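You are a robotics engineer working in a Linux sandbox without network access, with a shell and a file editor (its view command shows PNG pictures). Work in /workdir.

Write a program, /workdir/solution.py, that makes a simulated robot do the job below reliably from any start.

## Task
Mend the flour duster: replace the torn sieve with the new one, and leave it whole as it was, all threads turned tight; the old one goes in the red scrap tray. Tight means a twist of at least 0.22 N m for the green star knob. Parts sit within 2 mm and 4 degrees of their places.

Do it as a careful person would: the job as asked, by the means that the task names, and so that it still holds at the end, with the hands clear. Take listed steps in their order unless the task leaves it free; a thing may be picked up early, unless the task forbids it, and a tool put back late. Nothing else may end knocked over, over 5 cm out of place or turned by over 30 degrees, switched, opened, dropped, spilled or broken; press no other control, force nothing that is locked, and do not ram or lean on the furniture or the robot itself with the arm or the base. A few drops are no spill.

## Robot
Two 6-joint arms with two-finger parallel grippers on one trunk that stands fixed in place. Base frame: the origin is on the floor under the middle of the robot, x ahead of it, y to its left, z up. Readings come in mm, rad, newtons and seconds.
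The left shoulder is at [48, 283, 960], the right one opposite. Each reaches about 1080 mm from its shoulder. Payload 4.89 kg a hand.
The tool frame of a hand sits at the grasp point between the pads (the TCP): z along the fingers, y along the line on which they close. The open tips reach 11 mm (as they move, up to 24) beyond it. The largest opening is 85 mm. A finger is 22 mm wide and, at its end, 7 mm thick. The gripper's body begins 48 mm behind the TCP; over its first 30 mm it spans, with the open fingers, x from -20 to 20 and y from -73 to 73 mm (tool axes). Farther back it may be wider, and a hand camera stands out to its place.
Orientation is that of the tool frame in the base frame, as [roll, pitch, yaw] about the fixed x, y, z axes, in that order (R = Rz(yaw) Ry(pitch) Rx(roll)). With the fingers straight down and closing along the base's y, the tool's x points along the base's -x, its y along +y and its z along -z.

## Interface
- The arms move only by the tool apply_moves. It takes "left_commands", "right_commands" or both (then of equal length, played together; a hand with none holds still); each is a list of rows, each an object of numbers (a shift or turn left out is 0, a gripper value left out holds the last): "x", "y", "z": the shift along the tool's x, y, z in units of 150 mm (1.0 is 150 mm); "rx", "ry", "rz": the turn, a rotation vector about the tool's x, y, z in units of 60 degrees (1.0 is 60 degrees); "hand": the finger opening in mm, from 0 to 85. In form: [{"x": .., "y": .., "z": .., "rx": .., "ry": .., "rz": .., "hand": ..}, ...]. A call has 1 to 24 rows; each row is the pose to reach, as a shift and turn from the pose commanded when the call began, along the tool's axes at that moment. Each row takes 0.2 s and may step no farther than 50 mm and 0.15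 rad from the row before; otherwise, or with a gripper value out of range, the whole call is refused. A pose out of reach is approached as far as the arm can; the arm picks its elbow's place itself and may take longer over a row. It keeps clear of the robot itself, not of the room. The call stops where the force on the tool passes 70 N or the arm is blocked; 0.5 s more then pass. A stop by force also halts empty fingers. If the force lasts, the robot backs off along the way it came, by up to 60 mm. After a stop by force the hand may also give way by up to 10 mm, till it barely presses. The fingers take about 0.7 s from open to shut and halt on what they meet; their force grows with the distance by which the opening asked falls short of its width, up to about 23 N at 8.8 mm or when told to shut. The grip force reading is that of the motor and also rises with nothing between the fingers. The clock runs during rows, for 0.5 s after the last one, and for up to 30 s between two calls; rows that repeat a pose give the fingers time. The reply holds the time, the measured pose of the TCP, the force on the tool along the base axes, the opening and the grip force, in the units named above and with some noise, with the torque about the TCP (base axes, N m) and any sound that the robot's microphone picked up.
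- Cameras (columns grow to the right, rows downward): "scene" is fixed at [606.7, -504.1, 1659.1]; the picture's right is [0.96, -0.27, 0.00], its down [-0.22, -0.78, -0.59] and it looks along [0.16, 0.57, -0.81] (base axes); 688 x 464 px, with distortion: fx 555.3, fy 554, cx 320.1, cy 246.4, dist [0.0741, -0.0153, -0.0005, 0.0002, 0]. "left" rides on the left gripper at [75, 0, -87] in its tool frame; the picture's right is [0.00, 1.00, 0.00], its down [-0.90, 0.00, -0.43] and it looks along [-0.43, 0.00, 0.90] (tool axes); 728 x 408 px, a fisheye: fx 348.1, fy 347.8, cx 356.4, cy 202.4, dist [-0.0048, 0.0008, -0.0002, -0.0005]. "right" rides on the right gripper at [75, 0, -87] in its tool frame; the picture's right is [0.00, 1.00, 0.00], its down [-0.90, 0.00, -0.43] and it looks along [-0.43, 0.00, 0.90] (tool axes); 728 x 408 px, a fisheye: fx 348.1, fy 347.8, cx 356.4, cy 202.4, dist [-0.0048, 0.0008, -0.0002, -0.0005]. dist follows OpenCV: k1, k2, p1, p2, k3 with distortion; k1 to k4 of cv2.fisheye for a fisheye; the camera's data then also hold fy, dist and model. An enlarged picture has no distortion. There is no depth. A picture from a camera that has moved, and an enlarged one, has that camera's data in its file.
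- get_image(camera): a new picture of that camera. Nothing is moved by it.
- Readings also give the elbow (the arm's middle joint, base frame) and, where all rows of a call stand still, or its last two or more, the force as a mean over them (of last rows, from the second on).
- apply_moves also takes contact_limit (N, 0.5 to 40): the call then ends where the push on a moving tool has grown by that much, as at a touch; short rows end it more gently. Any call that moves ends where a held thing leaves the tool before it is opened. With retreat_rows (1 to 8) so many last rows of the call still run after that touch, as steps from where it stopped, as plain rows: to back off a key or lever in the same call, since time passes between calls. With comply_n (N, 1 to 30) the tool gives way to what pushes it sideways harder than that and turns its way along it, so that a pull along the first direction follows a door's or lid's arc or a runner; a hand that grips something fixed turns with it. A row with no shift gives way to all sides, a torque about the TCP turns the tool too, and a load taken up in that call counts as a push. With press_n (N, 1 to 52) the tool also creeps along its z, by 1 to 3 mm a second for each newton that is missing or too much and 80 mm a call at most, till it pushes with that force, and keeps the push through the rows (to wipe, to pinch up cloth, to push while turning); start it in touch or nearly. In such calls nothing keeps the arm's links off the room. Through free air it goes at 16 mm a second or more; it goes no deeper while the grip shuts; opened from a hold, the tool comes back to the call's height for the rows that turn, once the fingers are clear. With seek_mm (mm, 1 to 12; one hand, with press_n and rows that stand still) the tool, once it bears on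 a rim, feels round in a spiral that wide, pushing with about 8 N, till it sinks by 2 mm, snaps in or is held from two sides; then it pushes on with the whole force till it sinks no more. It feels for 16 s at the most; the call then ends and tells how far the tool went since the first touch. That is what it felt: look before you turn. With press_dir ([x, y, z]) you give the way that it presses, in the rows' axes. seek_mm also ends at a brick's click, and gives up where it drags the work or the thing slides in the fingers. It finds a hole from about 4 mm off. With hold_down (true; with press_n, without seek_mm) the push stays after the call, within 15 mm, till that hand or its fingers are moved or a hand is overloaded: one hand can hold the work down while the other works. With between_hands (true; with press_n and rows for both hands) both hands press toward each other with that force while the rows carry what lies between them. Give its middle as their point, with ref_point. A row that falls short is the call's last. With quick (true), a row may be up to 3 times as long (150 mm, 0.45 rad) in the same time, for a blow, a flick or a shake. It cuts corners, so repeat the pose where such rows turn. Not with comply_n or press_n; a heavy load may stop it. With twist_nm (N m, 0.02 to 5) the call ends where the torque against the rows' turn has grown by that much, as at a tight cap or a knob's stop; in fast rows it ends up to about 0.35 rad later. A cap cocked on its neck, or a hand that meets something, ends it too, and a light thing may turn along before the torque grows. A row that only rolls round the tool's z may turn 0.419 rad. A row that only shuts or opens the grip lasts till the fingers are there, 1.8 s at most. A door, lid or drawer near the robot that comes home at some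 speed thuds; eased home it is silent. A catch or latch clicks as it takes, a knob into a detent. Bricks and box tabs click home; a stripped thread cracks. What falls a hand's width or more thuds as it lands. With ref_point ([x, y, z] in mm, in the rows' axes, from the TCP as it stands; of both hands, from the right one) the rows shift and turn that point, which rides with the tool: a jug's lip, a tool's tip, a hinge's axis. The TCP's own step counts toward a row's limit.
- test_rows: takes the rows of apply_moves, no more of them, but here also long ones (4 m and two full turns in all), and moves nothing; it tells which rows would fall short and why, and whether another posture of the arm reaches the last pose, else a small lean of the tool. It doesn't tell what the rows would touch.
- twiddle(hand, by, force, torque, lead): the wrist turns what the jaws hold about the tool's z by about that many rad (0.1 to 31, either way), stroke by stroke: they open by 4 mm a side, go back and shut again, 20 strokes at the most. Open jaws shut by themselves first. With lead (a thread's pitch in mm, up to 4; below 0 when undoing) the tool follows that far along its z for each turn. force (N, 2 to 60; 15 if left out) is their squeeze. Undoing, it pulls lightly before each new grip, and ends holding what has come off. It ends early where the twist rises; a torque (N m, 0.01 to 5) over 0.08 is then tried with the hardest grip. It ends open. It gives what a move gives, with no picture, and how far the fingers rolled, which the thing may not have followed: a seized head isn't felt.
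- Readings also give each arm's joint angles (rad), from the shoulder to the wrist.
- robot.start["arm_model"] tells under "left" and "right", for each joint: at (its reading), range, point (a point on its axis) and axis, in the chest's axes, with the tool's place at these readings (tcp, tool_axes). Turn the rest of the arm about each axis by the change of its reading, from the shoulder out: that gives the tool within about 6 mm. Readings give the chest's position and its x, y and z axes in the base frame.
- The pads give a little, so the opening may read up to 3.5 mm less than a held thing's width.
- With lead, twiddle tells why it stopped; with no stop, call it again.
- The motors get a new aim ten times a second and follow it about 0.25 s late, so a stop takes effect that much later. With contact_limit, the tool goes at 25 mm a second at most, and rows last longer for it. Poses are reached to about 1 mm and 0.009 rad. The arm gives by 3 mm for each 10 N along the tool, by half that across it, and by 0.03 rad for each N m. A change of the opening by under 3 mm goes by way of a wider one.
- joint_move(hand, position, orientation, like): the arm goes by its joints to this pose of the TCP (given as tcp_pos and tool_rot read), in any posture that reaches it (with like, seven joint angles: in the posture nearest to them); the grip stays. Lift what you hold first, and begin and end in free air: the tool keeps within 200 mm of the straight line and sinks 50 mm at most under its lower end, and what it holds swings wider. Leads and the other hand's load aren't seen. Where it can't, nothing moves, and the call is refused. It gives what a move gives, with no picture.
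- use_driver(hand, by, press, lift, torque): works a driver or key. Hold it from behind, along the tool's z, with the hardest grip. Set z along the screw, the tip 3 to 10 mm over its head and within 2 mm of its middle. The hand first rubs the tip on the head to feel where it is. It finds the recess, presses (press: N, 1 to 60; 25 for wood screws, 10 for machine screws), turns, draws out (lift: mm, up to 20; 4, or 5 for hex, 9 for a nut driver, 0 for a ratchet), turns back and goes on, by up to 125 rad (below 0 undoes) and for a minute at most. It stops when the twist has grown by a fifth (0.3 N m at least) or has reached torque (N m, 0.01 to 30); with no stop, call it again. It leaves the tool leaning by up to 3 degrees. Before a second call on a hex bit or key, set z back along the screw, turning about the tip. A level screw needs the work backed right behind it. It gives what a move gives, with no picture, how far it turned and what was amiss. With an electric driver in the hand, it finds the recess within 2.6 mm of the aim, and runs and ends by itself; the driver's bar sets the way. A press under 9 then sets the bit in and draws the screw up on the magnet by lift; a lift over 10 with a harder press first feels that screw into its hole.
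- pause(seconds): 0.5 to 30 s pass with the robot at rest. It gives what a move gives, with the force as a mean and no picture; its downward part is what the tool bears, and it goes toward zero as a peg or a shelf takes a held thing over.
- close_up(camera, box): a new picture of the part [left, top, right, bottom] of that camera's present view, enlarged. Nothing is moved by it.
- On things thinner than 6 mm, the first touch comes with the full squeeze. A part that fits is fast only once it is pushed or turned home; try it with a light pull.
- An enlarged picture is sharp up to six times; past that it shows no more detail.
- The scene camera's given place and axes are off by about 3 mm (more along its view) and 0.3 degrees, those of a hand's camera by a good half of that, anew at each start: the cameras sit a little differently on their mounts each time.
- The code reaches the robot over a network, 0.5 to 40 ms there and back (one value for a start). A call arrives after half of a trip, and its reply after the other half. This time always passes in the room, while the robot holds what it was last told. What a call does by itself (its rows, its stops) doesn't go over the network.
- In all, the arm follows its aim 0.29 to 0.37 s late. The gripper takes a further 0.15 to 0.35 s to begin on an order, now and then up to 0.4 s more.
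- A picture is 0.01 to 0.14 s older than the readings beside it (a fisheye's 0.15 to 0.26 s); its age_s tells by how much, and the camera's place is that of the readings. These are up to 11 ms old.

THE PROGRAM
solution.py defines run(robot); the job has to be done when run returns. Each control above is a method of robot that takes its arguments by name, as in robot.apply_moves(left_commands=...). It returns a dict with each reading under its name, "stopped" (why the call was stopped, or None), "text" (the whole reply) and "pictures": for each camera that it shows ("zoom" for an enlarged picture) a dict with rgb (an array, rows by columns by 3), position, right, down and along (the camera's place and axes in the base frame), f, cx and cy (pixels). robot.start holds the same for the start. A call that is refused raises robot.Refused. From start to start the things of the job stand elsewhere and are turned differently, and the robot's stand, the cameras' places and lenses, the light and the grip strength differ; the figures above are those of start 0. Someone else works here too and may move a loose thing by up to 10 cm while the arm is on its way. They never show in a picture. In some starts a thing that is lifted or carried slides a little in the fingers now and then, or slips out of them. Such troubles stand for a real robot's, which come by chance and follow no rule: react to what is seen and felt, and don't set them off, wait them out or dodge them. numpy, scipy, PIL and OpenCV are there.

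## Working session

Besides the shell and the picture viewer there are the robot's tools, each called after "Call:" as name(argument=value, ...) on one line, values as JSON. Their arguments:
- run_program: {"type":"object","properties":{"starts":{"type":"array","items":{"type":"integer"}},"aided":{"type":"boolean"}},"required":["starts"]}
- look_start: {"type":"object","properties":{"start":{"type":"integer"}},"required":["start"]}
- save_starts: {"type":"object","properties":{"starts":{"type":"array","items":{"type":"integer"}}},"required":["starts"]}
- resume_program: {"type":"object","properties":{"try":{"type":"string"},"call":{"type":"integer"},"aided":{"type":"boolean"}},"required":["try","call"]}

Start 0 reads:
t: 0.0
left_tcp_pos: [503.0, 247.7, 1133.2]
left_tool_rot: [-3.142, 0.0, -3.141]
left_wrist_force: [0.3, 0.2, 0.7]
left_wrist_torque: [-0.03, 0.01, 0.01]
left_opening: 85.2
left_finger_force: 0.0
left_joint angles: [0.086, -0.086, 0.0, 1.677, 1.592, 1.571, 0.086]
left_elbow: [22.6, 416.3, 1383.8]
right_tcp_pos: [518.6, -212.9, 1147.8]
right_tool_rot: [3.142, 0.0, -3.142]
right_wrist_force: [-0.5, -0.6, -0.3]
right_wrist_torque: [-0.01, -0.02, -0.01]
right_opening: 85.2
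right_finger_force: 0.0
right_joint angles: [0.155, -0.016, 0.0, 1.574, 1.559, 1.571, 0.155]
right_elbow: [52.3, -414.3, 1385.1]
chest position: [-0.0, -0.2, 960.0]
chest axes: [[1.0, 0.0, 0.0], [0.0, 1.0, 0.0], [0.0, 0.0, 1.0]]
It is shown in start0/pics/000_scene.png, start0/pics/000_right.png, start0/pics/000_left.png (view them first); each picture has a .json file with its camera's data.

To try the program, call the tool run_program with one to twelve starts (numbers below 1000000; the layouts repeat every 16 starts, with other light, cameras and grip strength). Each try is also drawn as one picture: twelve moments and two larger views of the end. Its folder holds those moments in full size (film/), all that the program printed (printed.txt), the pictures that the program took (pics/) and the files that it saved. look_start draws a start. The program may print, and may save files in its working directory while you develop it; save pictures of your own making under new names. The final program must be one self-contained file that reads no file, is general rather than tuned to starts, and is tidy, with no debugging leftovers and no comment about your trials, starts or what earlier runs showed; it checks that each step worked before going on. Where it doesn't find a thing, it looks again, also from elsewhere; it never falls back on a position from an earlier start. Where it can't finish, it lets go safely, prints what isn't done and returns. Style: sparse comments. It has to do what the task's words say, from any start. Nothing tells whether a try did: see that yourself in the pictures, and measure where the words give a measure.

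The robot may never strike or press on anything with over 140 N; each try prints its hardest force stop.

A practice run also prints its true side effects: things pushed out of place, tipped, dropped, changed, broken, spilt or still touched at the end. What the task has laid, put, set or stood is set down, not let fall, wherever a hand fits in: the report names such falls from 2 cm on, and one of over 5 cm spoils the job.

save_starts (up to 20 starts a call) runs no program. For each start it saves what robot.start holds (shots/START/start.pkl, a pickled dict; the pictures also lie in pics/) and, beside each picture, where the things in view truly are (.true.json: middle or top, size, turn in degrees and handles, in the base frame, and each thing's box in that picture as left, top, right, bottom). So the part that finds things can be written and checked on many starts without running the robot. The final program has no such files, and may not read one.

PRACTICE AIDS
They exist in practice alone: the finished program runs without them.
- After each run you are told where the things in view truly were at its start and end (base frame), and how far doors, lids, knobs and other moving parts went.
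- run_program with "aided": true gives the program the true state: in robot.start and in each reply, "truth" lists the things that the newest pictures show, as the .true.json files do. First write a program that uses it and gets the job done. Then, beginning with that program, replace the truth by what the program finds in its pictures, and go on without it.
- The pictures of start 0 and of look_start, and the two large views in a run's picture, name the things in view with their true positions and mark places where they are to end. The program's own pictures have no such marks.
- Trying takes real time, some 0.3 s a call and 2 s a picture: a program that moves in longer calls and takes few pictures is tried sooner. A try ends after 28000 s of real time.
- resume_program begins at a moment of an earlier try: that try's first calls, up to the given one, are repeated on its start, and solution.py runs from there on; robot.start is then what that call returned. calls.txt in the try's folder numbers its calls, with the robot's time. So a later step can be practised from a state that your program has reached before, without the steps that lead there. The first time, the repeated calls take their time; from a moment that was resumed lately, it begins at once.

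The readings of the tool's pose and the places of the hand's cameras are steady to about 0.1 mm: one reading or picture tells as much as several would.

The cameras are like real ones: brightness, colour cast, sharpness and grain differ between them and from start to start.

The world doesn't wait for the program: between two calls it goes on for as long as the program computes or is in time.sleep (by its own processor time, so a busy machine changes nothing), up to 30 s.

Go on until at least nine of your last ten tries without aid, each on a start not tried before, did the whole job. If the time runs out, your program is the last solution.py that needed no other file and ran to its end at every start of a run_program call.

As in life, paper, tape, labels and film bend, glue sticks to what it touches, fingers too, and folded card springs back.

```bash
cd /workdir; ls -laR . | head -50; cat start0/pics/*.json; nproc; free -g; python3 -V; pip list 2>/dev/null
```

```text
.:
total 16
drwxr-xr-x  4 agent agent 4096 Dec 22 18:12 .
drwxr-xr-x 22 root  root  4096 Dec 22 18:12 ..
drwxr-xr-x  2 agent agent 4096 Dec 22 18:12 pics
drwxr-xr-x  3 agent agent 4096 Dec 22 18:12 start0

./pics:
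total 8
drwxr-xr-x 2 agent agent 4096 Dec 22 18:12 .
drwxr-xr-x 4 agent agent 4096 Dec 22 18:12 ..

./start0:
total 12
drwxr-xr-x 3 agent agent 4096 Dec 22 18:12 .
drwxr-xr-x 4 agent agent 4096 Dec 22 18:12 ..
drwxr-xr-x 2 agent agent 4096 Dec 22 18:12 pics

./start0/pics:
total 1096
drwxr-xr-x 2 agent agent   4096 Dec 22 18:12 .
drwxr-xr-x 3 agent agent   4096 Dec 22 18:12 ..
-rw-r--r-- 1 agent agent    272 Jan  1  1970 000_left.json
-rw-r--r-- 1 agent agent 351649 Jan  1  1970 000_left.png
-rw-r--r-- 1 agent agent    274 Jan  1  1970 000_right.json
-rw-r--r-- 1 agent agent 346189 Jan  1  1970 000_right.png
-rw-r--r-- 1 agent agent    275 Jan  1  1970 000_scene.json
-rw-r--r-- 1 agent agent 401152 Jan  1  1970 000_scene.png
{"position": [427.9, 247.1, 1220.6], "right": [-0.0006, 1.0, -0.0009], "down": [0.9026, 0.001, 0.4306], "along": [0.4306, -0.0005, -0.9026], "f": 348.1, "cx": 356.4, "cy": 202.4, "fy": 347.8, "dist": [-0.0048, 0.0008, -0.0002, -0.0005], "model": "fisheye", "age_s": 0.195}{"position": [443.2, -213.1, 1235.0], "right": [-0.0008, 1.0, -0.0008], "down": [0.9026, 0.0011, 0.4304], "along": [0.4304, -0.0004, -0.9026], "f": 348.1, "cx": 356.4, "cy": 202.4, "fy": 347.8, "dist": [-0.0048, 0.0008, -0.0002, -0.0005], "model": "fisheye", "age_s": 0.218}{"position": [606.7, -504.1, 1659.1], "right": [0.9632, -0.2689, 0.0], "down": [-0.2167, -0.7763, -0.5919], "along": [0.1592, 0.5701, -0.806], "f": 555.3, "cx": 320.1, "cy": 246.4, "fy": 554.0, "dist": [0.0741, -0.0153, -0.0005, 0.0002, 0], "model": "radial", "age_s": 0.027}2
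               total        used        free      shared  buff/cache   available
Mem:               3           0           3           0           0           3
Swap:              0           0           0
Python 3.13.15
```

View /workdir/start0/pics/000_scene.png

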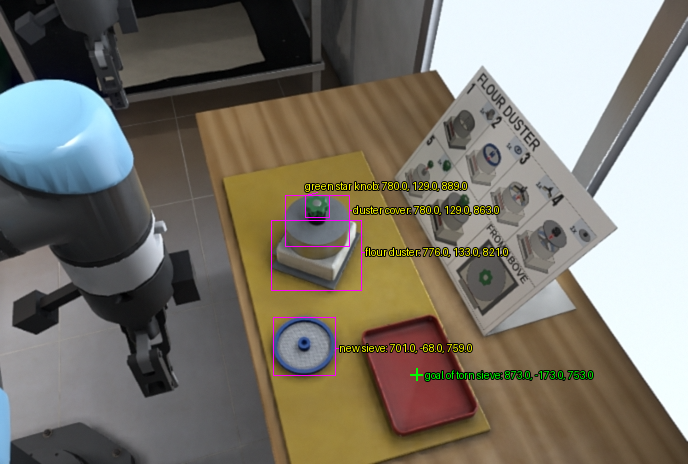

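View /workdir/start0/pics/000_right.png

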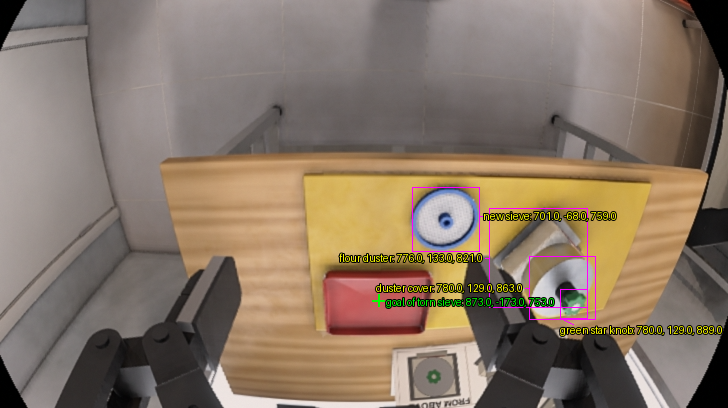

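View /workdir/start0/pics/000_left.png

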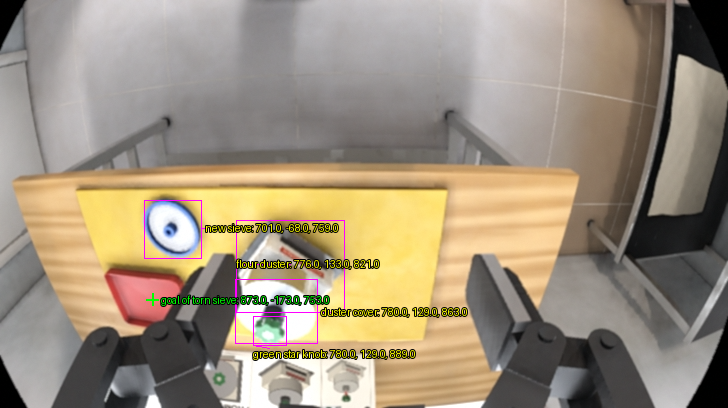

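Call:
save_starts(starts=[0,1,2,3,4,5,6,7,8,9,10,11,12,13,14,15])

```text
shots/0: start.pkl, pics/000_scene.true.json, pics/000_right.true.json, pics/000_left.true.json
shots/1: start.pkl, pics/000_scene.true.json, pics/000_right.true.json, pics/000_left.true.json
shots/2: start.pkl, pics/000_scene.true.json, pics/000_right.true.json, pics/000_left.true.json
shots/3: start.pkl, pics/000_scene.true.json, pics/000_right.true.json, pics/000_left.true.json
shots/4: start.pkl, pics/000_scene.true.json, pics/000_right.true.json, pics/000_left.true.json
shots/5: start.pkl, pics/000_scene.true.json, pics/000_right.true.json, pics/000_left.true.json
shots/6: start.pkl, pics/000_scene.true.json, pics/000_right.true.json, pics/000_left.true.json
shots/7: start.pkl, pics/000_scene.true.json, pics/000_right.true.json, pics/000_left.true.json
shots/8: start.pkl, pics/000_scene.true.json, pics/000_right.true.json, pics/000_left.true.json
shots/9: start.pkl, pics/000_scene.true.json, pics/000_right.true.json, pics/000_left.true.json
shots/10: start.pkl, pics/000_scene.true.json, pics/000_right.true.json, pics/000_left.true.json
shots/11: start.pkl, pics/000_scene.true.json, pics/000_right.true.json, pics/000_left.true.json
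shots/12: start.pkl, pics/000_scene.true.json, pics/000_right.true.json, pics/000_left.true.json
shots/13: start.pkl, pics/000_scene.true.json, pics/000_right.true.json, pics/000_left.true.json
shots/14: start.pkl, pics/000_scene.true.json, pics/000_right.true.json, pics/000_left.true.json
shots/15: start.pkl, pics/000_scene.true.json, pics/000_right.true.json, pics/000_left.true.json
```

```bash
cd /workdir; cat > solution.py <<'EOF'
import numpy as np, pickle
from PIL import Image
def run(robot):
    s = robot.start
    print({k:(v if k!='pictures' else list(v)) for k,v in s.items()})
    print([m for m in dir(robot) if not m.startswith('_')])
    for i,box in enumerate([[390,60,630,340],[440,70,560,190],[500,150,620,270],[400,130,520,250],[440,220,560,340],[255,180,375,300],[255,300,355,390]]):
        r = robot.close_up(camera='scene', box=box)
        print(r['text'])
        print({k:(v if k!='rgb' else v.shape) for k,v in r['pictures']['zoom'].items()})
EOF
```

```text
(no output)
```

Call:
run_program(starts=[0], aided=true)

```text
start 0: the program ran to its end; ended at 0 s after 7 calls; force stops 0; side effects: none; picture: runs/002_start0/film.png
truly, at the start (base frame, mm): flour duster middle [776.0, 133.0, 821.0], turned -129.0 degrees; new sieve middle [701.0, -68.0, 759.0], turned -72.0 degrees; duster cover middle [780.0, 129.0, 863.0], turned -129.0 degrees; green star knob middle [780.0, 129.0, 889.0], turned -129.0 degrees; red scrap tray top [873.0, -173.0, 753.0], turned -90.0 degrees
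truly, at the end (base frame, mm): flour duster middle [776.0, 133.0, 821.0], turned -129.0 degrees; new sieve middle [701.0, -68.0, 759.0], turned -72.0 degrees; duster cover middle [780.0, 129.0, 863.0], turned -129.0 degrees; green star knob middle [780.0, 129.0, 889.0], turned -129.0 degrees; red scrap tray top [873.0, -173.0, 753.0], turned -90.0 degrees
518.6, -212.8, 329.9]], 'axis': [[0.0, 0.0, 1.0], [-0.1542, 0.988, 0.0], [0.0, 0.0, 0.0], [-0.1542, 0.988, 0.0], [0.1542, -0.988, 0.0], [-0.988, -0.1542, -0.0001], [0.0001, 0.0, -1.0]], 'slides': [False, False, False, False, False, False, False], 'tcp': [518.6, -212.8, 187.8], 'tool_axes': [[-1.0, 0.0, -0.0001], [0.0, 1.0, 0.0], [0.0001, 0.0, -1.0]]}}}
['Refused', 'start']
1.65 times; it has an f, cx and cy of its own
{'position': array([ 606.7, -504.1, 1659.1]), 'right': array([ 0.9632, -0.2689,  0.    ]), 'down': array([-0.2167, -0.7763, -0.5919]), 'along': array([ 0.1592,  0.5701, -0.806 ]), 'f': 914.1, 'cx': 85.8, 'cy': 304.6, 'age_s': 0.044, 'rgb': (459, 688, 3)}
3.85 times; it has an f, cx and cy of its own
{'position': array([ 606.7, -504.1, 1659.1]), 'right': array([ 0.9632, -0.2689,  0.    ]), 'down': array([-0.2167, -0.7763, -0.5919]), 'along': array([ 0.1592,  0.5701, -0.806 ]), 'f': 2136.8, 'cx': -339.6, 'cy': 672.9, 'age_s': 0.027, 'rgb': (459, 688, 3)}
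3.85 times; it has an f, cx and cy of its own
{'position': array([ 606.7, -504.1, 1659.1]), 'right': array([ 0.9632, -0.2689,  0.    ]), 'down': array([-0.2167, -0.7763, -0.5919]), 'along': array([ 0.1592,  0.5701, -0.806 ]), 'f': 2136.8, 'cx': -564.4, 'cy': 368.0, 'age_s': 0.021, 'rgb': (459, 688, 3)}
3.83 times; it has an f, cx and cy of its own
{'position': array([ 606.7, -504.1, 1659.1]), 'right': array([ 0.9632, -0.2689,  0.    ]), 'down': array([-0.2167, -0.7763, -0.5919]), 'along': array([ 0.1592,  0.5701, -0.806 ]), 'f': 2127.7, 'cx': -187.8, 'cy': 444.6, 'age_s': 0.027, 'rgb': (459, 688, 3)}
3.83 times; it has an f, cx and cy of its own
{'position': array([ 606.7, -504.1, 1659.1]), 'right': array([ 0.9632, -0.2689,  0.    ]), 'down': array([-0.2167, -0.7763, -0.5919]), 'along': array([ 0.1592,  0.5701, -0.806 ]), 'f': 2127.7, 'cx': -338.1, 'cy': 100.8, 'age_s': 0.044, 'rgb': (459, 688, 3)}
3.82 times; it has an f, cx and cy of its own
{'position': array([ 606.7, -504.1, 1659.1]), 'right': array([ 0.9632, -0.2689,  0.    ]), 'down': array([-0.2167, -0.7763, -0.5919]), 'along': array([ 0.1592,  0.5701, -0.806 ]), 'f': 2120.2, 'cx': 363.3, 'cy': 253.6, 'age_s': 0.037, 'rgb': (459, 688, 3)}
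5.12 times; it has an f, cx and cy of its own
{'position': array([ 606.7, -504.1, 1659.1]), 'right': array([ 0.9632, -0.2689,  0.    ]), 'down': array([-0.2167, -0.7763, -0.5919]), 'along': array([ 0.1592,  0.5701, -0.806 ]), 'f': 2843.7, 'cx': 421.1, 'cy': -275.0, 'age_s': 0.021, 'rgb': (459, 688, 3)}
```

```bash
cd /workdir; find runs -type f | head -50; cat runs/002_start0/printed.txt | head -c 7000; echo; cat shots/0/pics/000_scene.true.json
```

```text
runs/002_start0/film/01_0s.png
runs/002_start0/film/11_0s.png
runs/002_start0/film/09_0s.png
runs/002_start0/film/03_0s.png
runs/002_start0/film/06_0s.png
runs/002_start0/film/02_0s.png
runs/002_start0/film/00_0s.png
runs/002_start0/film/04_0s.png
runs/002_start0/film/10_0s.png
runs/002_start0/film/08_0s.png
runs/002_start0/film/07_0s.png
runs/002_start0/film/05_0s.png
runs/002_start0/calls.txt
runs/002_start0/solution.py
runs/002_start0/printed.txt
runs/002_start0/pics/007_zoom.json
runs/002_start0/pics/004_zoom.png
runs/002_start0/pics/000_scene.png
runs/002_start0/pics/003_zoom.json
runs/002_start0/pics/005_zoom.png
runs/002_start0/pics/000_left.json
runs/002_start0/pics/000_left.png
runs/002_start0/pics/002_zoom.json
runs/002_start0/pics/000_scene.json
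runs/002_start0/pics/007_zoom.png
runs/002_start0/pics/000_right.png
runs/002_start0/pics/001_zoom.png
runs/002_start0/pics/001_zoom.json
runs/002_start0/pics/006_zoom.json
runs/002_start0/pics/006_zoom.png
runs/002_start0/pics/004_zoom.json
runs/002_start0/pics/003_zoom.png
runs/002_start0/pics/002_zoom.png
runs/002_start0/pics/005_zoom.json
runs/002_start0/pics/000_right.json
runs/002_start0/film.png
{'stopped': None, 'text': 't: 0.0\nleft_tcp_pos: [503.0, 247.7, 1133.2]\nleft_tool_rot: [-3.142, 0.0, -3.141]\nleft_wrist_force: [0.3, 0.2, 0.7]\nleft_wrist_torque: [-0.03, 0.01, 0.01]\nleft_opening: 85.2\nleft_finger_force: 0.0\nleft_joint angles: [0.086, -0.086, 0.0, 1.677, 1.592, 1.571, 0.086]\nleft_elbow: [22.6, 416.3, 1383.8]\nright_tcp_pos: [518.6, -212.9, 1147.8]\nright_tool_rot: [3.142, 0.0, -3.142]\nright_wrist_force: [-0.5, -0.6, -0.3]\nright_wrist_torque: [-0.01, -0.02, -0.01]\nright_opening: 85.2\nright_finger_force: 0.0\nright_joint angles: [0.155, -0.016, 0.0, 1.574, 1.559, 1.571, 0.155]\nright_elbow: [52.3, -414.3, 1385.1]\nchest position: [-0.0, -0.2, 960.0]\nchest axes: [[1.0, 0.0, 0.0], [0.0, 1.0, 0.0], [0.0, 0.0, 1.0]]', 't': 0.0, 'left_tcp_pos': [503.0, 247.7, 1133.2], 'left_tool_rot': [-3.142, 0.0, -3.141], 'left_wrist_force': [0.3, 0.2, 0.7], 'left_wrist_torque': [-0.03, 0.01, 0.01], 'left_opening': 85.2, 'left_finger_force': 0.0, 'left_joint angles': [0.086, -0.086, 0.0, 1.677, 1.592, 1.571, 0.086], 'left_elbow': [22.6, 416.3, 1383.8], 'right_tcp_pos': [518.6, -212.9, 1147.8], 'right_tool_rot': [3.142, 0.0, -3.142], 'right_wrist_force': [-0.5, -0.6, -0.3], 'right_wrist_torque': [-0.01, -0.02, -0.01], 'right_opening': 85.2, 'right_finger_force': 0.0, 'right_joint angles': [0.155, -0.016, 0.0, 1.574, 1.559, 1.571, 0.155], 'right_elbow': [52.3, -414.3,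 1385.1], 'chest position': [-0.0, -0.2, 960.0], 'chest axes': [[1.0, 0.0, 0.0], [0.0, 1.0, 0.0], [0.0, 0.0, 1.0]], 'truth': [{'name': 'flour duster', 'centre': [776.0, 133.0, 821.0], 'size': [150.0, 146.0, 142.0], 'yaw': -129.0, 'tilt': 0, 'foot_top_z': [750.0, 892.0]}, {'name': 'new sieve', 'centre': [701.0, -68.0, 759.0], 'size': [110.0, 110.0, 18.0], 'yaw': -72.0, 'tilt': 0, 'foot_top_z': [750.0, 768.0]}, {'name': 'duster cover', 'centre': [780.0, 129.0, 863.0], 'size': [122.0, 122.0, 26.0], 'yaw': -129.0, 'tilt': 0, 'foot_top_z': [850.0, 876.0]}, {'name': 'green star knob', 'centre': [780.0, 129.0, 889.0], 'size': [42.0, 41.0, 27.0], 'yaw': -129.0, 'tilt': 0, 'foot_top_z': [876.0, 903.0]}, {'name': 'red scrap tray', 'top': [873.0, -173.0, 753.0], 'size': [176.0, 132.0], 'yaw': -90.0}], 'pictures': ['scene', 'right', 'left'], 'arm_model': {'left': {'at': [0.08517, -0.08465, 0.0, 1.67656, 1.59191, 1.5708, 0.08517], 'range': [[-2.96706, 2.96706], [-1.65806, 1.95477], [0.0, 0.0], [0.03491, 2.86234], [-1.15192, 4.76475], [-2.96706, 2.96706], [-3.05433, 3.05433]], 'point': [[60.0, 420.0, 0.0], [48.3, 282.5, 0.0], [48.3, 282.5, 0.0], [23.6, 416.1, 423.5], [414.1, 382.7, 415.2], [403.3, 256.2, 415.2], [502.9, 247.7, 315.2]], 'axis': [[0.0, 0.0, -1.0], [0.0851, 0.9964, 0.0], [0.0, 0.0, 0.0], [0.0851, 0.9964, 0.0], [-0.0851, -0.9964, 0.0], [0.9964, -0.0851, 0.0001], [-0.0001, 0.0001, 1.0]], 'slides': [False, False, False, False, False, False, False], 'tcp': [502.9, 247.6, 173.2], 'tool_axes': [[-1.0, 0.0001, -0.0001], [0.0001, 1.0, -0.0001], [0.0001, -0.0001, -1.0]]}, 'right': {'at': [0.15481, -0.01623, 0.0, 1.57446, 1.5584, 1.5708, 0.15481], 'range': [[-2.96706, 2.96706], [-1.65806, 1.95477], [0.0, 0.0], [0.03491, 2.86234], [-1.15192, 4.76475], [-2.96706, 2.96706], [-3.05433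, 3.05433]], 'point': [[60.0, -420.0, 0.0], [38.7, -283.7, 0.0], [38.7, -283.7, 0.0], [52.1, -414.2, 424.9], [439.4, -353.7, 429.9], [419.8, -228.2, 429.9], [518.6, -212.8, 329.9]], 'axis': [[0.0, 0.0, 1.0], [-0.1542, 0.988, 0.0], [0.0, 0.0, 0.0], [-0.1542, 0.988, 0.0], [0.1542, -0.988, 0.0], [-0.988, -0.1542, -0.0001], [0.0001, 0.0, -1.0]], 'slides': [False, False, False, False, False, False, False], 'tcp': [518.6, -212.8, 187.8], 'tool_axes': [[-1.0, 0.0, -0.0001], [0.0, 1.0, 0.0], [0.0001, 0.0, -1.0]]}}}
['Refused', 'start']
1.65 times; it has an f, cx and cy of its own
{'position': array([ 606.7, -504.1, 1659.1]), 'right': array([ 0.9632, -0.2689,  0.    ]), 'down': array([-0.2167, -0.7763, -0.5919]), 'along': array([ 0.1592,  0.5701, -0.806 ]), 'f': 914.1, 'cx': 85.8, 'cy': 304.6, 'age_s': 0.044, 'rgb': (459, 688, 3)}
3.85 times; it has an f, cx and cy of its own
{'position': array([ 606.7, -504.1, 1659.1]), 'right': array([ 0.9632, -0.2689,  0.    ]), 'down': array([-0.2167, -0.7763, -0.5919]), 'along': array([ 0.1592,  0.5701, -0.806 ]), 'f': 2136.8, 'cx': -339.6, 'cy': 672.9, 'age_s': 0.027, 'rgb': (459, 688, 3)}
3.85 times; it has an f, cx and cy of its own
{'position': array([ 606.7, -504.1, 1659.1]), 'right': array([ 0.9632, -0.2689,  0.    ]), 'down': array([-0.2167, -0.7763, -0.5919]), 'along': array([ 0.1592,  0.5701, -0.806 ]), 'f': 2136.8, 'cx': -564.4, 'cy': 368.0, 'age_s': 0.021, 'rgb': (459, 688, 3)}
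3.83 times; it has an f, cx and cy of its own
{'position': array([ 606.7, -504.1, 1659.1]), 'right': array([ 0.9632, -0.2689,  0.    ]), 'down': array([-0.2167, -0.7763, -0.5919]), 'along': array([ 0.1592,  0.5701, -0.806 ]), 'f': 2127.7, 'cx': -187.8, 'cy': 444.6, 'age_s': 0.027, 'rgb': (459, 688, 3)}
3.83 times; it has an f, cx and cy of its own
{'position': array([ 606.7, -504.1, 1659.1]), 'right': array([ 0.9632, -0.2689,  0.    ]), 'down': array([-0.2167, -0.7763, -0.5919]), 'along': array([ 0.1592,  0.5701, -0.806 ]), 'f': 2127.7, 'cx': -338.1, 'cy': 100.8, 'age_s': 0.044, 'rgb': (459, 688, 3)}
3.82 times; it has an f, cx and cy of its own
{'position': array([ 606.7, -504.1, 1659.1]), 'right': array([ 0.9632, -0.2689,  0.    ]), 'down': array([-0.2167, -0.7763, -0.5919]), 'along': array([ 0.1592,  0.5701, -0.806 ]), 'f': 2120.2, 'cx': 363.3, 'cy': 253.6, 'age_s': 0.037, 'rgb': (459, 688, 3)}
5.12 times; it has an f, cx and cy of its own
{'position': array([ 606.7, -504.1, 1659.1]), 'right': array([ 0.9632, -0.2689,  0.    ]), 'down': array([-0.2167, -0.7763, -0.5919]), 'along': array([ 0.1592,  0.5701, -0.806 ]), 'f': 2843.7, 'cx': 421.1, 'cy': -275.0, 'age_s': 0.021, 'rgb': (459, 688, 3)}

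{"time_s": 0.0, "things": [{"name": "flour duster", "centre": [776.0, 133.0, 821.0], "size": [150.0, 146.0, 142.0], "yaw": -129.0, "tilt": 0, "foot_top_z": [750.0, 892.0], "box": [271, 220, 361, 290]}, {"name": "new sieve", "centre": [701.0, -68.0, 759.0], "size": [110.0, 110.0, 18.0], "yaw": -72.0, "tilt": 0, "foot_top_z": [750.0, 768.0], "box": [273, 317, 335, 375]}, {"name": "duster cover", "centre": [780.0, 129.0, 863.0], "size": [122.0, 122.0, 26.0], "yaw": -129.0, "tilt": 0, "foot_top_z": [850.0, 876.0], "box": [285, 195, 349, 246]}, {"name": "green star knob", "centre": [780.0, 129.0, 889.0], "size": [42.0, 41.0, 27.0], "yaw": -129.0, "tilt": 0, "foot_top_z": [876.0, 903.0], "box": [305, 195, 329, 217]}, {"name": "red scrap tray", "top": [873.0, -173.0, 753.0], "size": [176.0, 132.0], "yaw": -90.0}]}
```

View /workdir/runs/002_start0/pics/001_zoom.png

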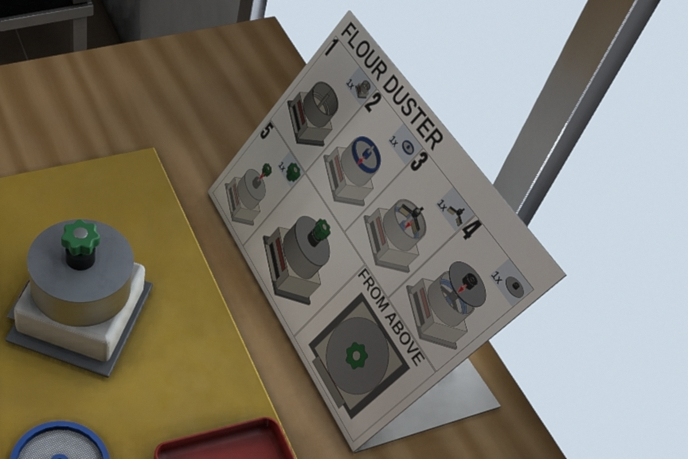

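View /workdir/runs/002_start0/pics/002_zoom.png

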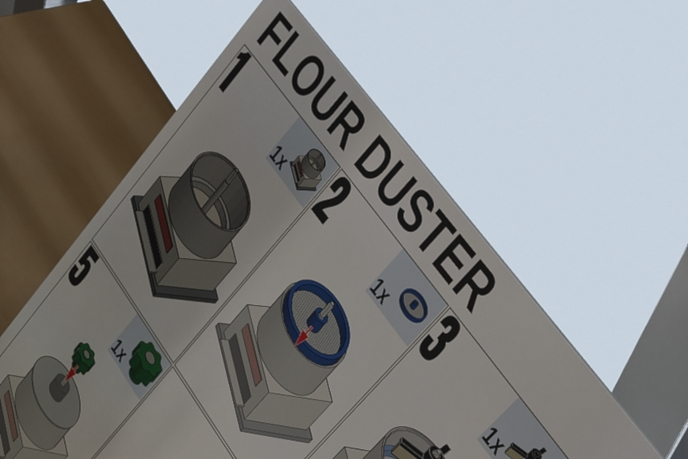

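View /workdir/runs/002_start0/pics/003_zoom.png

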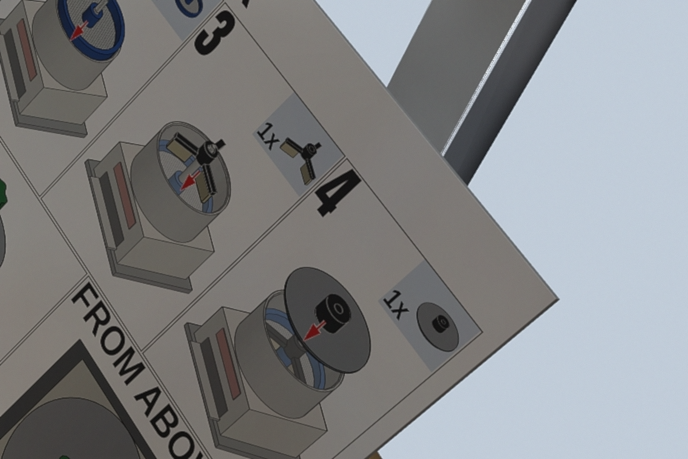

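View /workdir/runs/002_start0/pics/004_zoom.png

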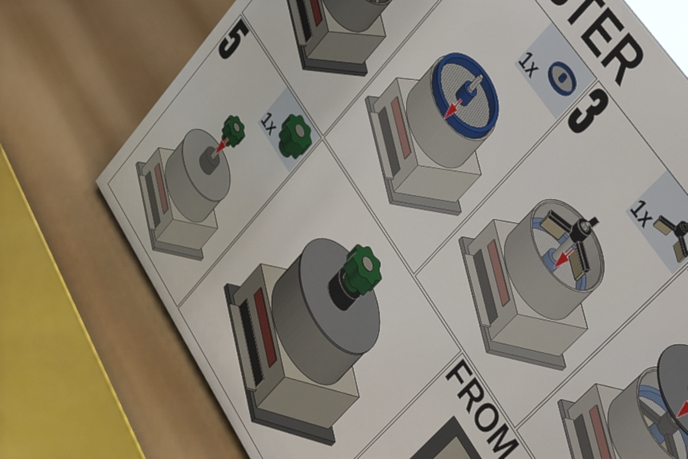

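View /workdir/runs/002_start0/pics/006_zoom.png

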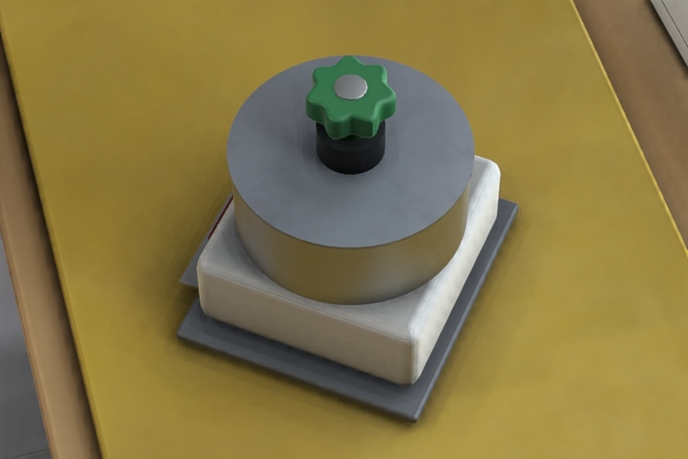

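View /workdir/runs/002_start0/pics/007_zoom.png

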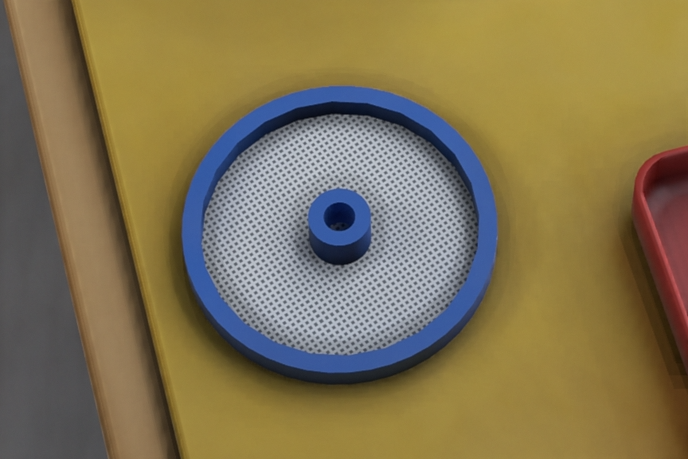

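View /workdir/runs/002_start0/film.png

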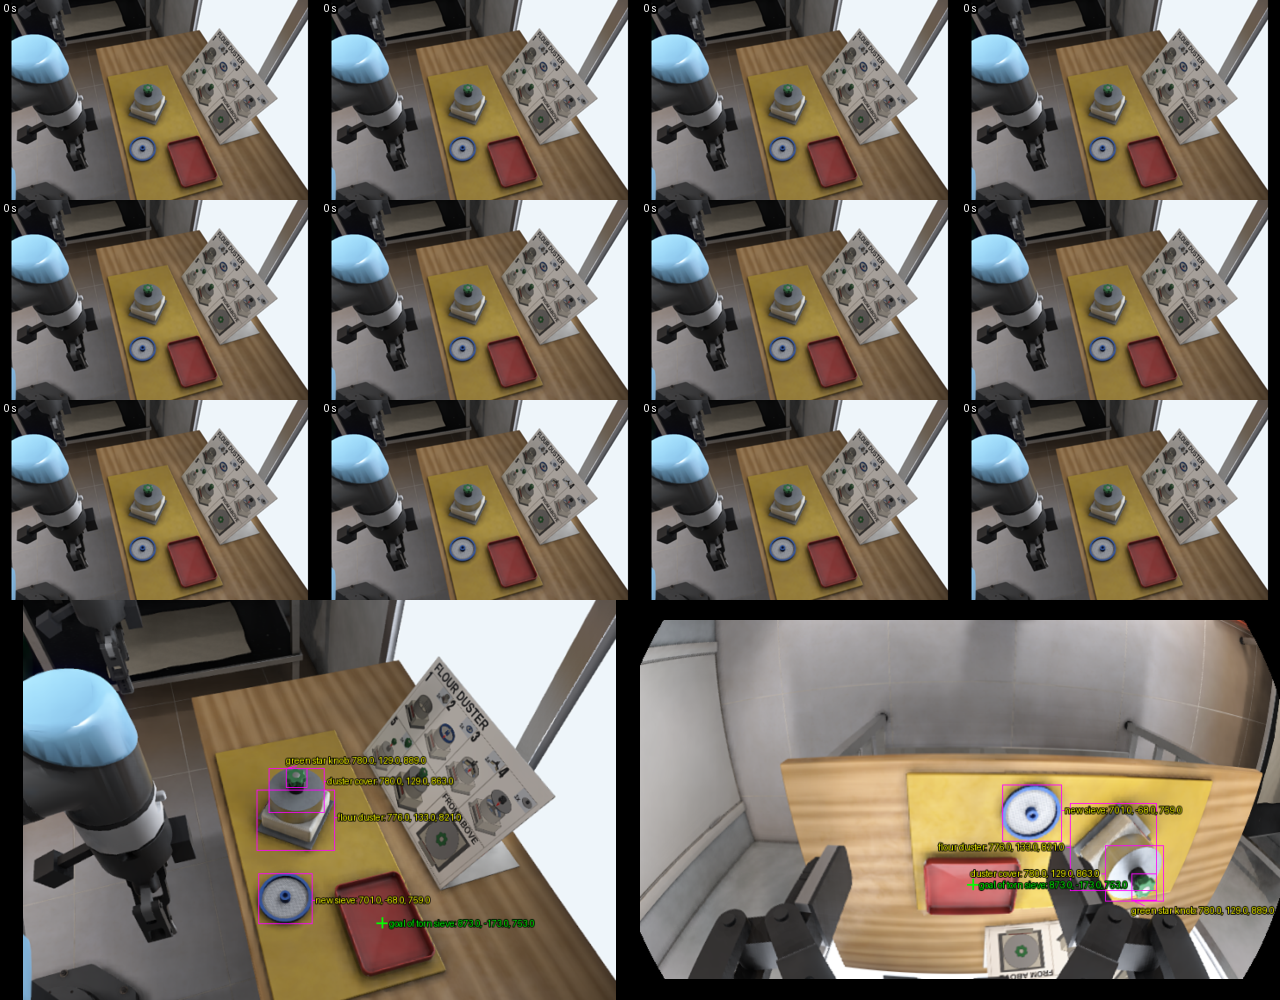

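```bash
cd /workdir; cat > /tmp/m.py <<'EOF'
import pickle, json, numpy as np
from PIL import Image
ims=[]
for i in range(16):
    s=pickle.load(open(f'shots/{i}/start.pkl','rb'))
    t={}
    for c in ['scene','left','right']:
        for x in json.load(open(f'shots/{i}/pics/000_{c}.true.json'))['things']: t[x['name']]=x
    print(i, s['left_tcp_pos'], s['right_tcp_pos'], s['chest position'], s['pictures']['scene']['position'], s['pictures']['scene']['along'], s['pictures']['scene']['f'], s['pictures']['scene']['rgb'].shape, s['pictures']['left']['rgb'].shape)
    for k,x in t.items(): print('    ',k,x.get('centre',x.get('top')),x['size'],x['yaw'],x.get('foot_top_z'))
    ims.append(s['pictures']['scene']['rgb'])
for j in range(4):
    a=ims[4*j:4*j+4]
    Image.fromarray(np.vstack([np.hstack(a[:2]),np.hstack(a[2:])])).save(f'/tmp/sc{j}.png')
print(s['pictures']['left'].keys())
EOF
python3 /tmp/m.py
```

```text
0 [503.0, 247.7, 1133.2] [518.6, -212.9, 1147.8] [-0.0, -0.2, 960.0] [ 606.7 -504.1 1659.1] [ 0.1592  0.5701 -0.806 ] 555.3 (464, 688, 3) (408, 728, 3)
     flour duster [776.0, 133.0, 821.0] [150.0, 146.0, 142.0] -129.0 [750.0, 892.0]
     new sieve [701.0, -68.0, 759.0] [110.0, 110.0, 18.0] -72.0 [750.0, 768.0]
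     duster cover [780.0, 129.0, 863.0] [122.0, 122.0, 26.0] -129.0 [850.0, 876.0]
     green star knob [780.0, 129.0, 889.0] [42.0, 41.0, 27.0] -129.0 [876.0, 903.0]
     red scrap tray [873.0, -173.0, 753.0] [176.0, 132.0] -90.0 None
1 [586.7, 245.7, 1137.8] [490.5, -271.2, 1143.8] [-0.1, -0.1, 960.1] [ 378.3  681.3 1483.7] [ 0.4458 -0.6986 -0.5596] 645.1 (464, 688, 3) (408, 728, 3)
     flour duster [817.0, 107.0, 821.0] [150.0, 146.0, 142.0] -119.0 [750.0, 892.0]
     new sieve [705.0, -219.0, 759.0] [110.0, 110.0, 18.0] 111.0 [750.0, 768.0]
     duster cover [821.0, 105.0, 863.0] [122.0, 122.0, 26.0] -119.0 [850.0, 876.0]
     green star knob [821.0, 105.0, 889.0] [42.0, 41.0, 27.0] -119.0 [876.0, 903.0]
     red scrap tray [920.0, -190.0, 753.0] [176.0, 132.0] -90.0 None
2 [482.3, 285.8, 1187.6] [512.1, -228.3, 1172.5] [-0.0, 0.0, 959.9] [ 421.9 -637.9 1429.7] [ 0.3454  0.7631 -0.5462] 571.3 (464, 688, 3) (408, 728, 3)
     flour duster [772.0, 149.0, 821.0] [150.0, 146.0, 142.0] -59.0 [750.0, 892.0]
     new sieve [672.0, -56.0, 759.0] [110.0, 110.0, 18.0] -120.0 [750.0, 768.0]
     duster cover [776.0, 152.0, 863.0] [122.0, 122.0, 26.0] -59.0 [850.0, 876.0]
     green star knob [776.0, 152.0, 889.0] [42.0, 41.0, 27.0] -59.0 [876.0, 903.0]
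     red scrap tray [878.0, -131.0, 753.0] [176.0, 132.0] -90.0 None
3 [532.9, 174.2, 1113.7] [519.8, -209.1, 1109.4] [0.0, -0.0, 960.0] [ 507.   535.3 1499.8] [ 0.4055 -0.6248 -0.6672] 650.5 (464, 688, 3) (408, 728, 3)
     flour duster [839.0, 115.0, 821.0] [150.0, 146.0, 142.0] -47.0 [750.0, 892.0]
     new sieve [769.0, -178.0, 759.0] [110.0, 110.0, 18.0] -77.0 [750.0, 768.0]
     duster cover [843.0, 118.0, 863.0] [122.0, 122.0, 26.0] -47.0 [850.0, 876.0]
     green star knob [843.0, 118.0, 889.0] [42.0, 41.0, 27.0] -47.0 [876.0, 903.0]
     red scrap tray [925.0, -125.0, 753.0] [176.0, 132.0] -90.0 None
4 [521.9, 204.9, 1085.4] [590.2, -186.5, 1130.4] [0.1, -0.1, 960.0] [ 524.9 -647.  1519.3] [ 0.1822  0.7232 -0.6661] 518.9 (464, 688, 3) (408, 728, 3)
     flour duster [739.0, 117.0, 821.0] [150.0, 146.0, 142.0] -66.0 [750.0, 892.0]
     new sieve [669.0, -175.0, 759.0] [110.0, 110.0, 18.0] 158.0 [750.0, 768.0]
     duster cover [744.0, 120.0, 863.0] [122.0, 122.0, 26.0] -66.0 [850.0, 876.0]
     green star knob [744.0, 120.0, 889.0] [42.0, 41.0, 27.0] -66.0 [876.0, 903.0]
     red scrap tray [866.0, -155.0, 753.0] [176.0, 132.0] -90.0 None
5 [641.8, 491.5, 1079.9] [463.7, -100.4, 1169.9] [-0.1, 0.0, 960.1] [ 435.7 -519.3 1452.2] [ 0.3871  0.7258 -0.5687] 563.5 (464, 688, 3) (408, 728, 3)
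     flour duster [841.0, 251.0, 821.0] [150.0, 146.0, 142.0] -137.0 [750.0, 892.0]
     new sieve [766.0, 22.0, 759.0] [110.0, 110.0, 18.0] -110.0 [750.0, 768.0]
     duster cover [845.0, 247.0, 863.0] [122.0, 122.0, 26.0] -137.0 [850.0, 876.0]
     green star knob [845.0, 247.0, 889.0] [42.0, 41.0, 27.0] -137.0 [876.0, 903.0]
     red scrap tray [920.0, -56.0, 753.0] [176.0, 132.0] -91.0 None
6 [451.8, 331.6, 1183.3] [543.6, -136.4, 1093.3] [-0.1, 0.0, 960.0] [ 520.2 -374.9 1668.1] [ 0.2285  0.5976 -0.7685] 650.5 (464, 688, 3) (408, 728, 3)
     flour duster [785.0, 261.0, 821.0] [150.0, 146.0, 142.0] -81.0 [750.0, 892.0]
     new sieve [696.0, 72.0, 759.0] [110.0, 110.0, 18.0] 103.0 [750.0, 768.0]
     duster cover [791.0, 262.0, 863.0] [122.0, 122.0, 26.0] -81.0 [850.0, 876.0]
     green star knob [791.0, 262.0, 889.0] [42.0, 41.0, 27.0] -81.0 [876.0, 903.0]
     red scrap tray [868.0, 64.0, 753.0] [176.0, 132.0] -91.0 None
7 [535.9, 164.7, 1108.6] [515.7, -219.4, 1113.3] [-0.0, -0.2, 960.1] [ 155.5  562.6 1416. ] [ 0.6184 -0.5801 -0.5301] 650.5 (464, 688, 3) (408, 728, 3)
     flour duster [726.0, 154.0, 821.0] [150.0, 146.0, 142.0] -94.0 [750.0, 892.0]
     new sieve [684.0, -187.0, 759.0] [110.0, 110.0, 18.0] 0.0 [750.0, 768.0]
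     duster cover [731.0, 153.0, 863.0] [122.0, 122.0, 26.0] -94.0 [850.0, 876.0]
     green star knob [731.0, 153.0, 889.0] [42.0, 41.0, 27.0] -94.0 [876.0, 903.0]
     red scrap tray [877.0, -154.0, 753.0] [176.0, 132.0] -90.0 None
8 [518.5, 306.8, 1100.5] [550.1, -107.8, 1081.3] [0.1, 0.1, 960.0] [ 504.4  602.1 1610.2] [ 0.3567 -0.5297 -0.7696] 650.5 (464, 688, 3) (408, 728, 3)
     flour duster [732.0, 216.0, 821.0] [150.0, 146.0, 142.0] -73.0 [750.0, 892.0]
     new sieve [689.0, -79.0, 759.0] [110.0, 110.0, 18.0] -39.0 [750.0, 768.0]
     duster cover [737.0, 217.0, 863.0] [122.0, 122.0, 26.0] -73.0 [850.0, 876.0]
     green star knob [737.0, 217.0, 889.0] [42.0, 41.0, 27.0] -73.0 [876.0, 903.0]
     red scrap tray [875.0, -25.0, 753.0] [176.0, 132.0] -90.0 None
9 [593.6, 504.8, 1155.3] [463.6, -99.1, 1170.1] [-0.0, 0.2, 960.2] [ 251.4 -671.4 1720.8] [ 0.4584  0.6507 -0.6054] 650.5 (464, 688, 3) (408, 728, 3)
     flour duster [826.0, 305.0, 821.0] [150.0, 146.0, 142.0] -94.0 [750.0, 892.0]
     new sieve [670.0, 146.0, 759.0] [110.0, 110.0, 18.0] -88.0 [750.0, 768.0]
     duster cover [831.0, 305.0, 863.0] [122.0, 122.0, 26.0] -94.0 [850.0, 876.0]
     green star knob [831.0, 305.0, 889.0] [42.0, 41.0, 27.0] -94.0 [876.0, 903.0]
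     red scrap tray [875.0, 25.0, 753.0] [176.0, 132.0] -90.0 None
10 [564.5, 253.4, 1117.2] [509.0, -235.3, 1131.4] [0.0, -0.1, 960.0] [ 594.3  616.  1614.4] [ 0.1667 -0.6466 -0.7444] 650.5 (464, 688, 3) (408, 728, 3)
     flour duster [829.0, 98.0, 821.0] [150.0, 146.0, 142.0] -76.0 [750.0, 892.0]
     new sieve [671.0, -103.0, 759.0] [110.0, 110.0, 18.0] 46.0 [750.0, 768.0]
     duster cover [834.0, 99.0, 863.0] [122.0, 122.0, 26.0] -76.0 [850.0, 876.0]
     green star knob [834.0, 99.0, 889.0] [42.0, 41.0, 27.0] -76.0 [876.0, 903.0]
     red scrap tray [875.0, -175.0, 753.0] [176.0, 132.0] -90.0 None
11 [519.6, 378.6, 1141.0] [616.8, -140.7, 1087.3] [-0.1, 0.2, 960.1] [  -5.6  978.4 1570.7] [ 0.5846 -0.6551 -0.4786] 650.5 (464, 688, 3) (408, 728, 3)
     flour duster [767.0, 272.0, 821.0] [150.0, 146.0, 142.0] -80.0 [750.0, 892.0]
     new sieve [667.0, -73.0, 759.0] [110.0, 110.0, 18.0] 57.0 [750.0, 768.0]
     duster cover [772.0, 273.0, 863.0] [122.0, 122.0, 26.0] -80.0 [850.0, 876.0]
     green star knob [772.0, 273.0, 889.0] [42.0, 41.0, 27.0] -80.0 [876.0, 903.0]
     red scrap tray [881.0, -47.0, 762.0] [190.0, 145.0, 25.0] -90.0 [750.0, 775.0]
12 [531.6, 300.5, 1181.3] [550.3, -106.9, 1108.5] [0.1, -0.0, 959.9] [ 467.3 -481.9 1960.3] [ 0.294   0.5166 -0.8041] 650.5 (464, 688, 3) (408, 728, 3)
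     flour duster [896.0, 314.0, 821.0] [150.0, 146.0, 142.0] -110.0 [750.0, 892.0]
     new sieve [783.0, 24.0, 759.0] [110.0, 110.0, 18.0] -168.0 [750.0, 768.0]
     duster cover [901.0, 312.0, 863.0] [122.0, 122.0, 26.0] -110.0 [850.0, 876.0]
     green star knob [901.0, 312.0, 889.0] [42.0, 41.0, 27.0] -110.0 [876.0, 903.0]
     red scrap tray [973.0, 16.0, 753.0] [176.0, 132.0] -90.0 None
13 [662.8, 265.9, 1090.5] [568.6, -287.1, 1088.5] [0.1, 0.1, 959.9] [ 414.1 -760.3 1811. ] [ 0.3218  0.6173 -0.7179] 650.5 (464, 688, 3) (408, 728, 3)
     flour duster [843.0, 115.0, 821.0] [150.0, 146.0, 142.0] -119.0 [750.0, 892.0]
     new sieve [762.0, -145.0, 759.0] [110.0, 110.0, 18.0] -160.0 [750.0, 768.0]
     duster cover [847.0, 113.0, 863.0] [122.0, 122.0, 26.0] -119.0 [850.0, 876.0]
     green star knob [847.0, 113.0, 889.0] [42.0, 41.0, 27.0] -119.0 [876.0, 903.0]
     red scrap tray [923.0, -105.0, 753.0] [176.0, 132.0] -91.0 None
     yellow parts board [845.0, 116.0, 745.0] [680.0, 330.0, 10.0] -91.0 [740.0, 750.0]
14 [516.7, 386.8, 1185.7] [471.8, -50.1, 1108.2] [-0.2, 0.0, 960.1] [ 523.2 -373.6 1601. ] [ 0.2648  0.5947 -0.7591] 577.5 (464, 688, 3) (408, 728, 3)
     flour duster [774.0, 232.0, 821.0] [150.0, 146.0, 142.0] -71.0 [750.0, 892.0]
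     new sieve [683.0, 62.0, 759.0] [110.0, 110.0, 18.0] -95.0 [750.0, 768.0]
     duster cover [779.0, 234.0, 863.0] [122.0, 122.0, 26.0] -71.0 [850.0, 876.0]
     green star knob [779.0, 234.0, 889.0] [42.0, 41.0, 27.0] -71.0 [876.0, 903.0]
     red scrap tray [875.0, -25.0, 753.0] [176.0, 132.0] -90.0 None
15 [538.0, 303.5, 1179.7] [583.7, -258.7, 1173.0] [-0.1, -0.1, 959.9] [ 320.6 1044.4 1607.5] [ 0.3528 -0.7752 -0.5239] 650.5 (464, 688, 3) (408, 728, 3)
     flour duster [727.0, 122.0, 821.0] [150.0, 146.0, 142.0] -78.0 [750.0, 892.0]
     new sieve [675.0, -54.0, 759.0] [110.0, 110.0, 18.0] -22.0 [750.0, 768.0]
     duster cover [732.0, 124.0, 863.0] [122.0, 122.0, 26.0] -78.0 [850.0, 876.0]
     green star knob [732.0, 124.0, 889.0] [42.0, 41.0, 27.0] -78.0 [876.0, 903.0]
     red scrap tray [868.0, -119.0, 753.0] [176.0, 132.0] -90.0 None
dict_keys(['position', 'right', 'down', 'along', 'f', 'cx', 'cy', 'fy', 'dist', 'model', 'age_s', 'rgb'])
```

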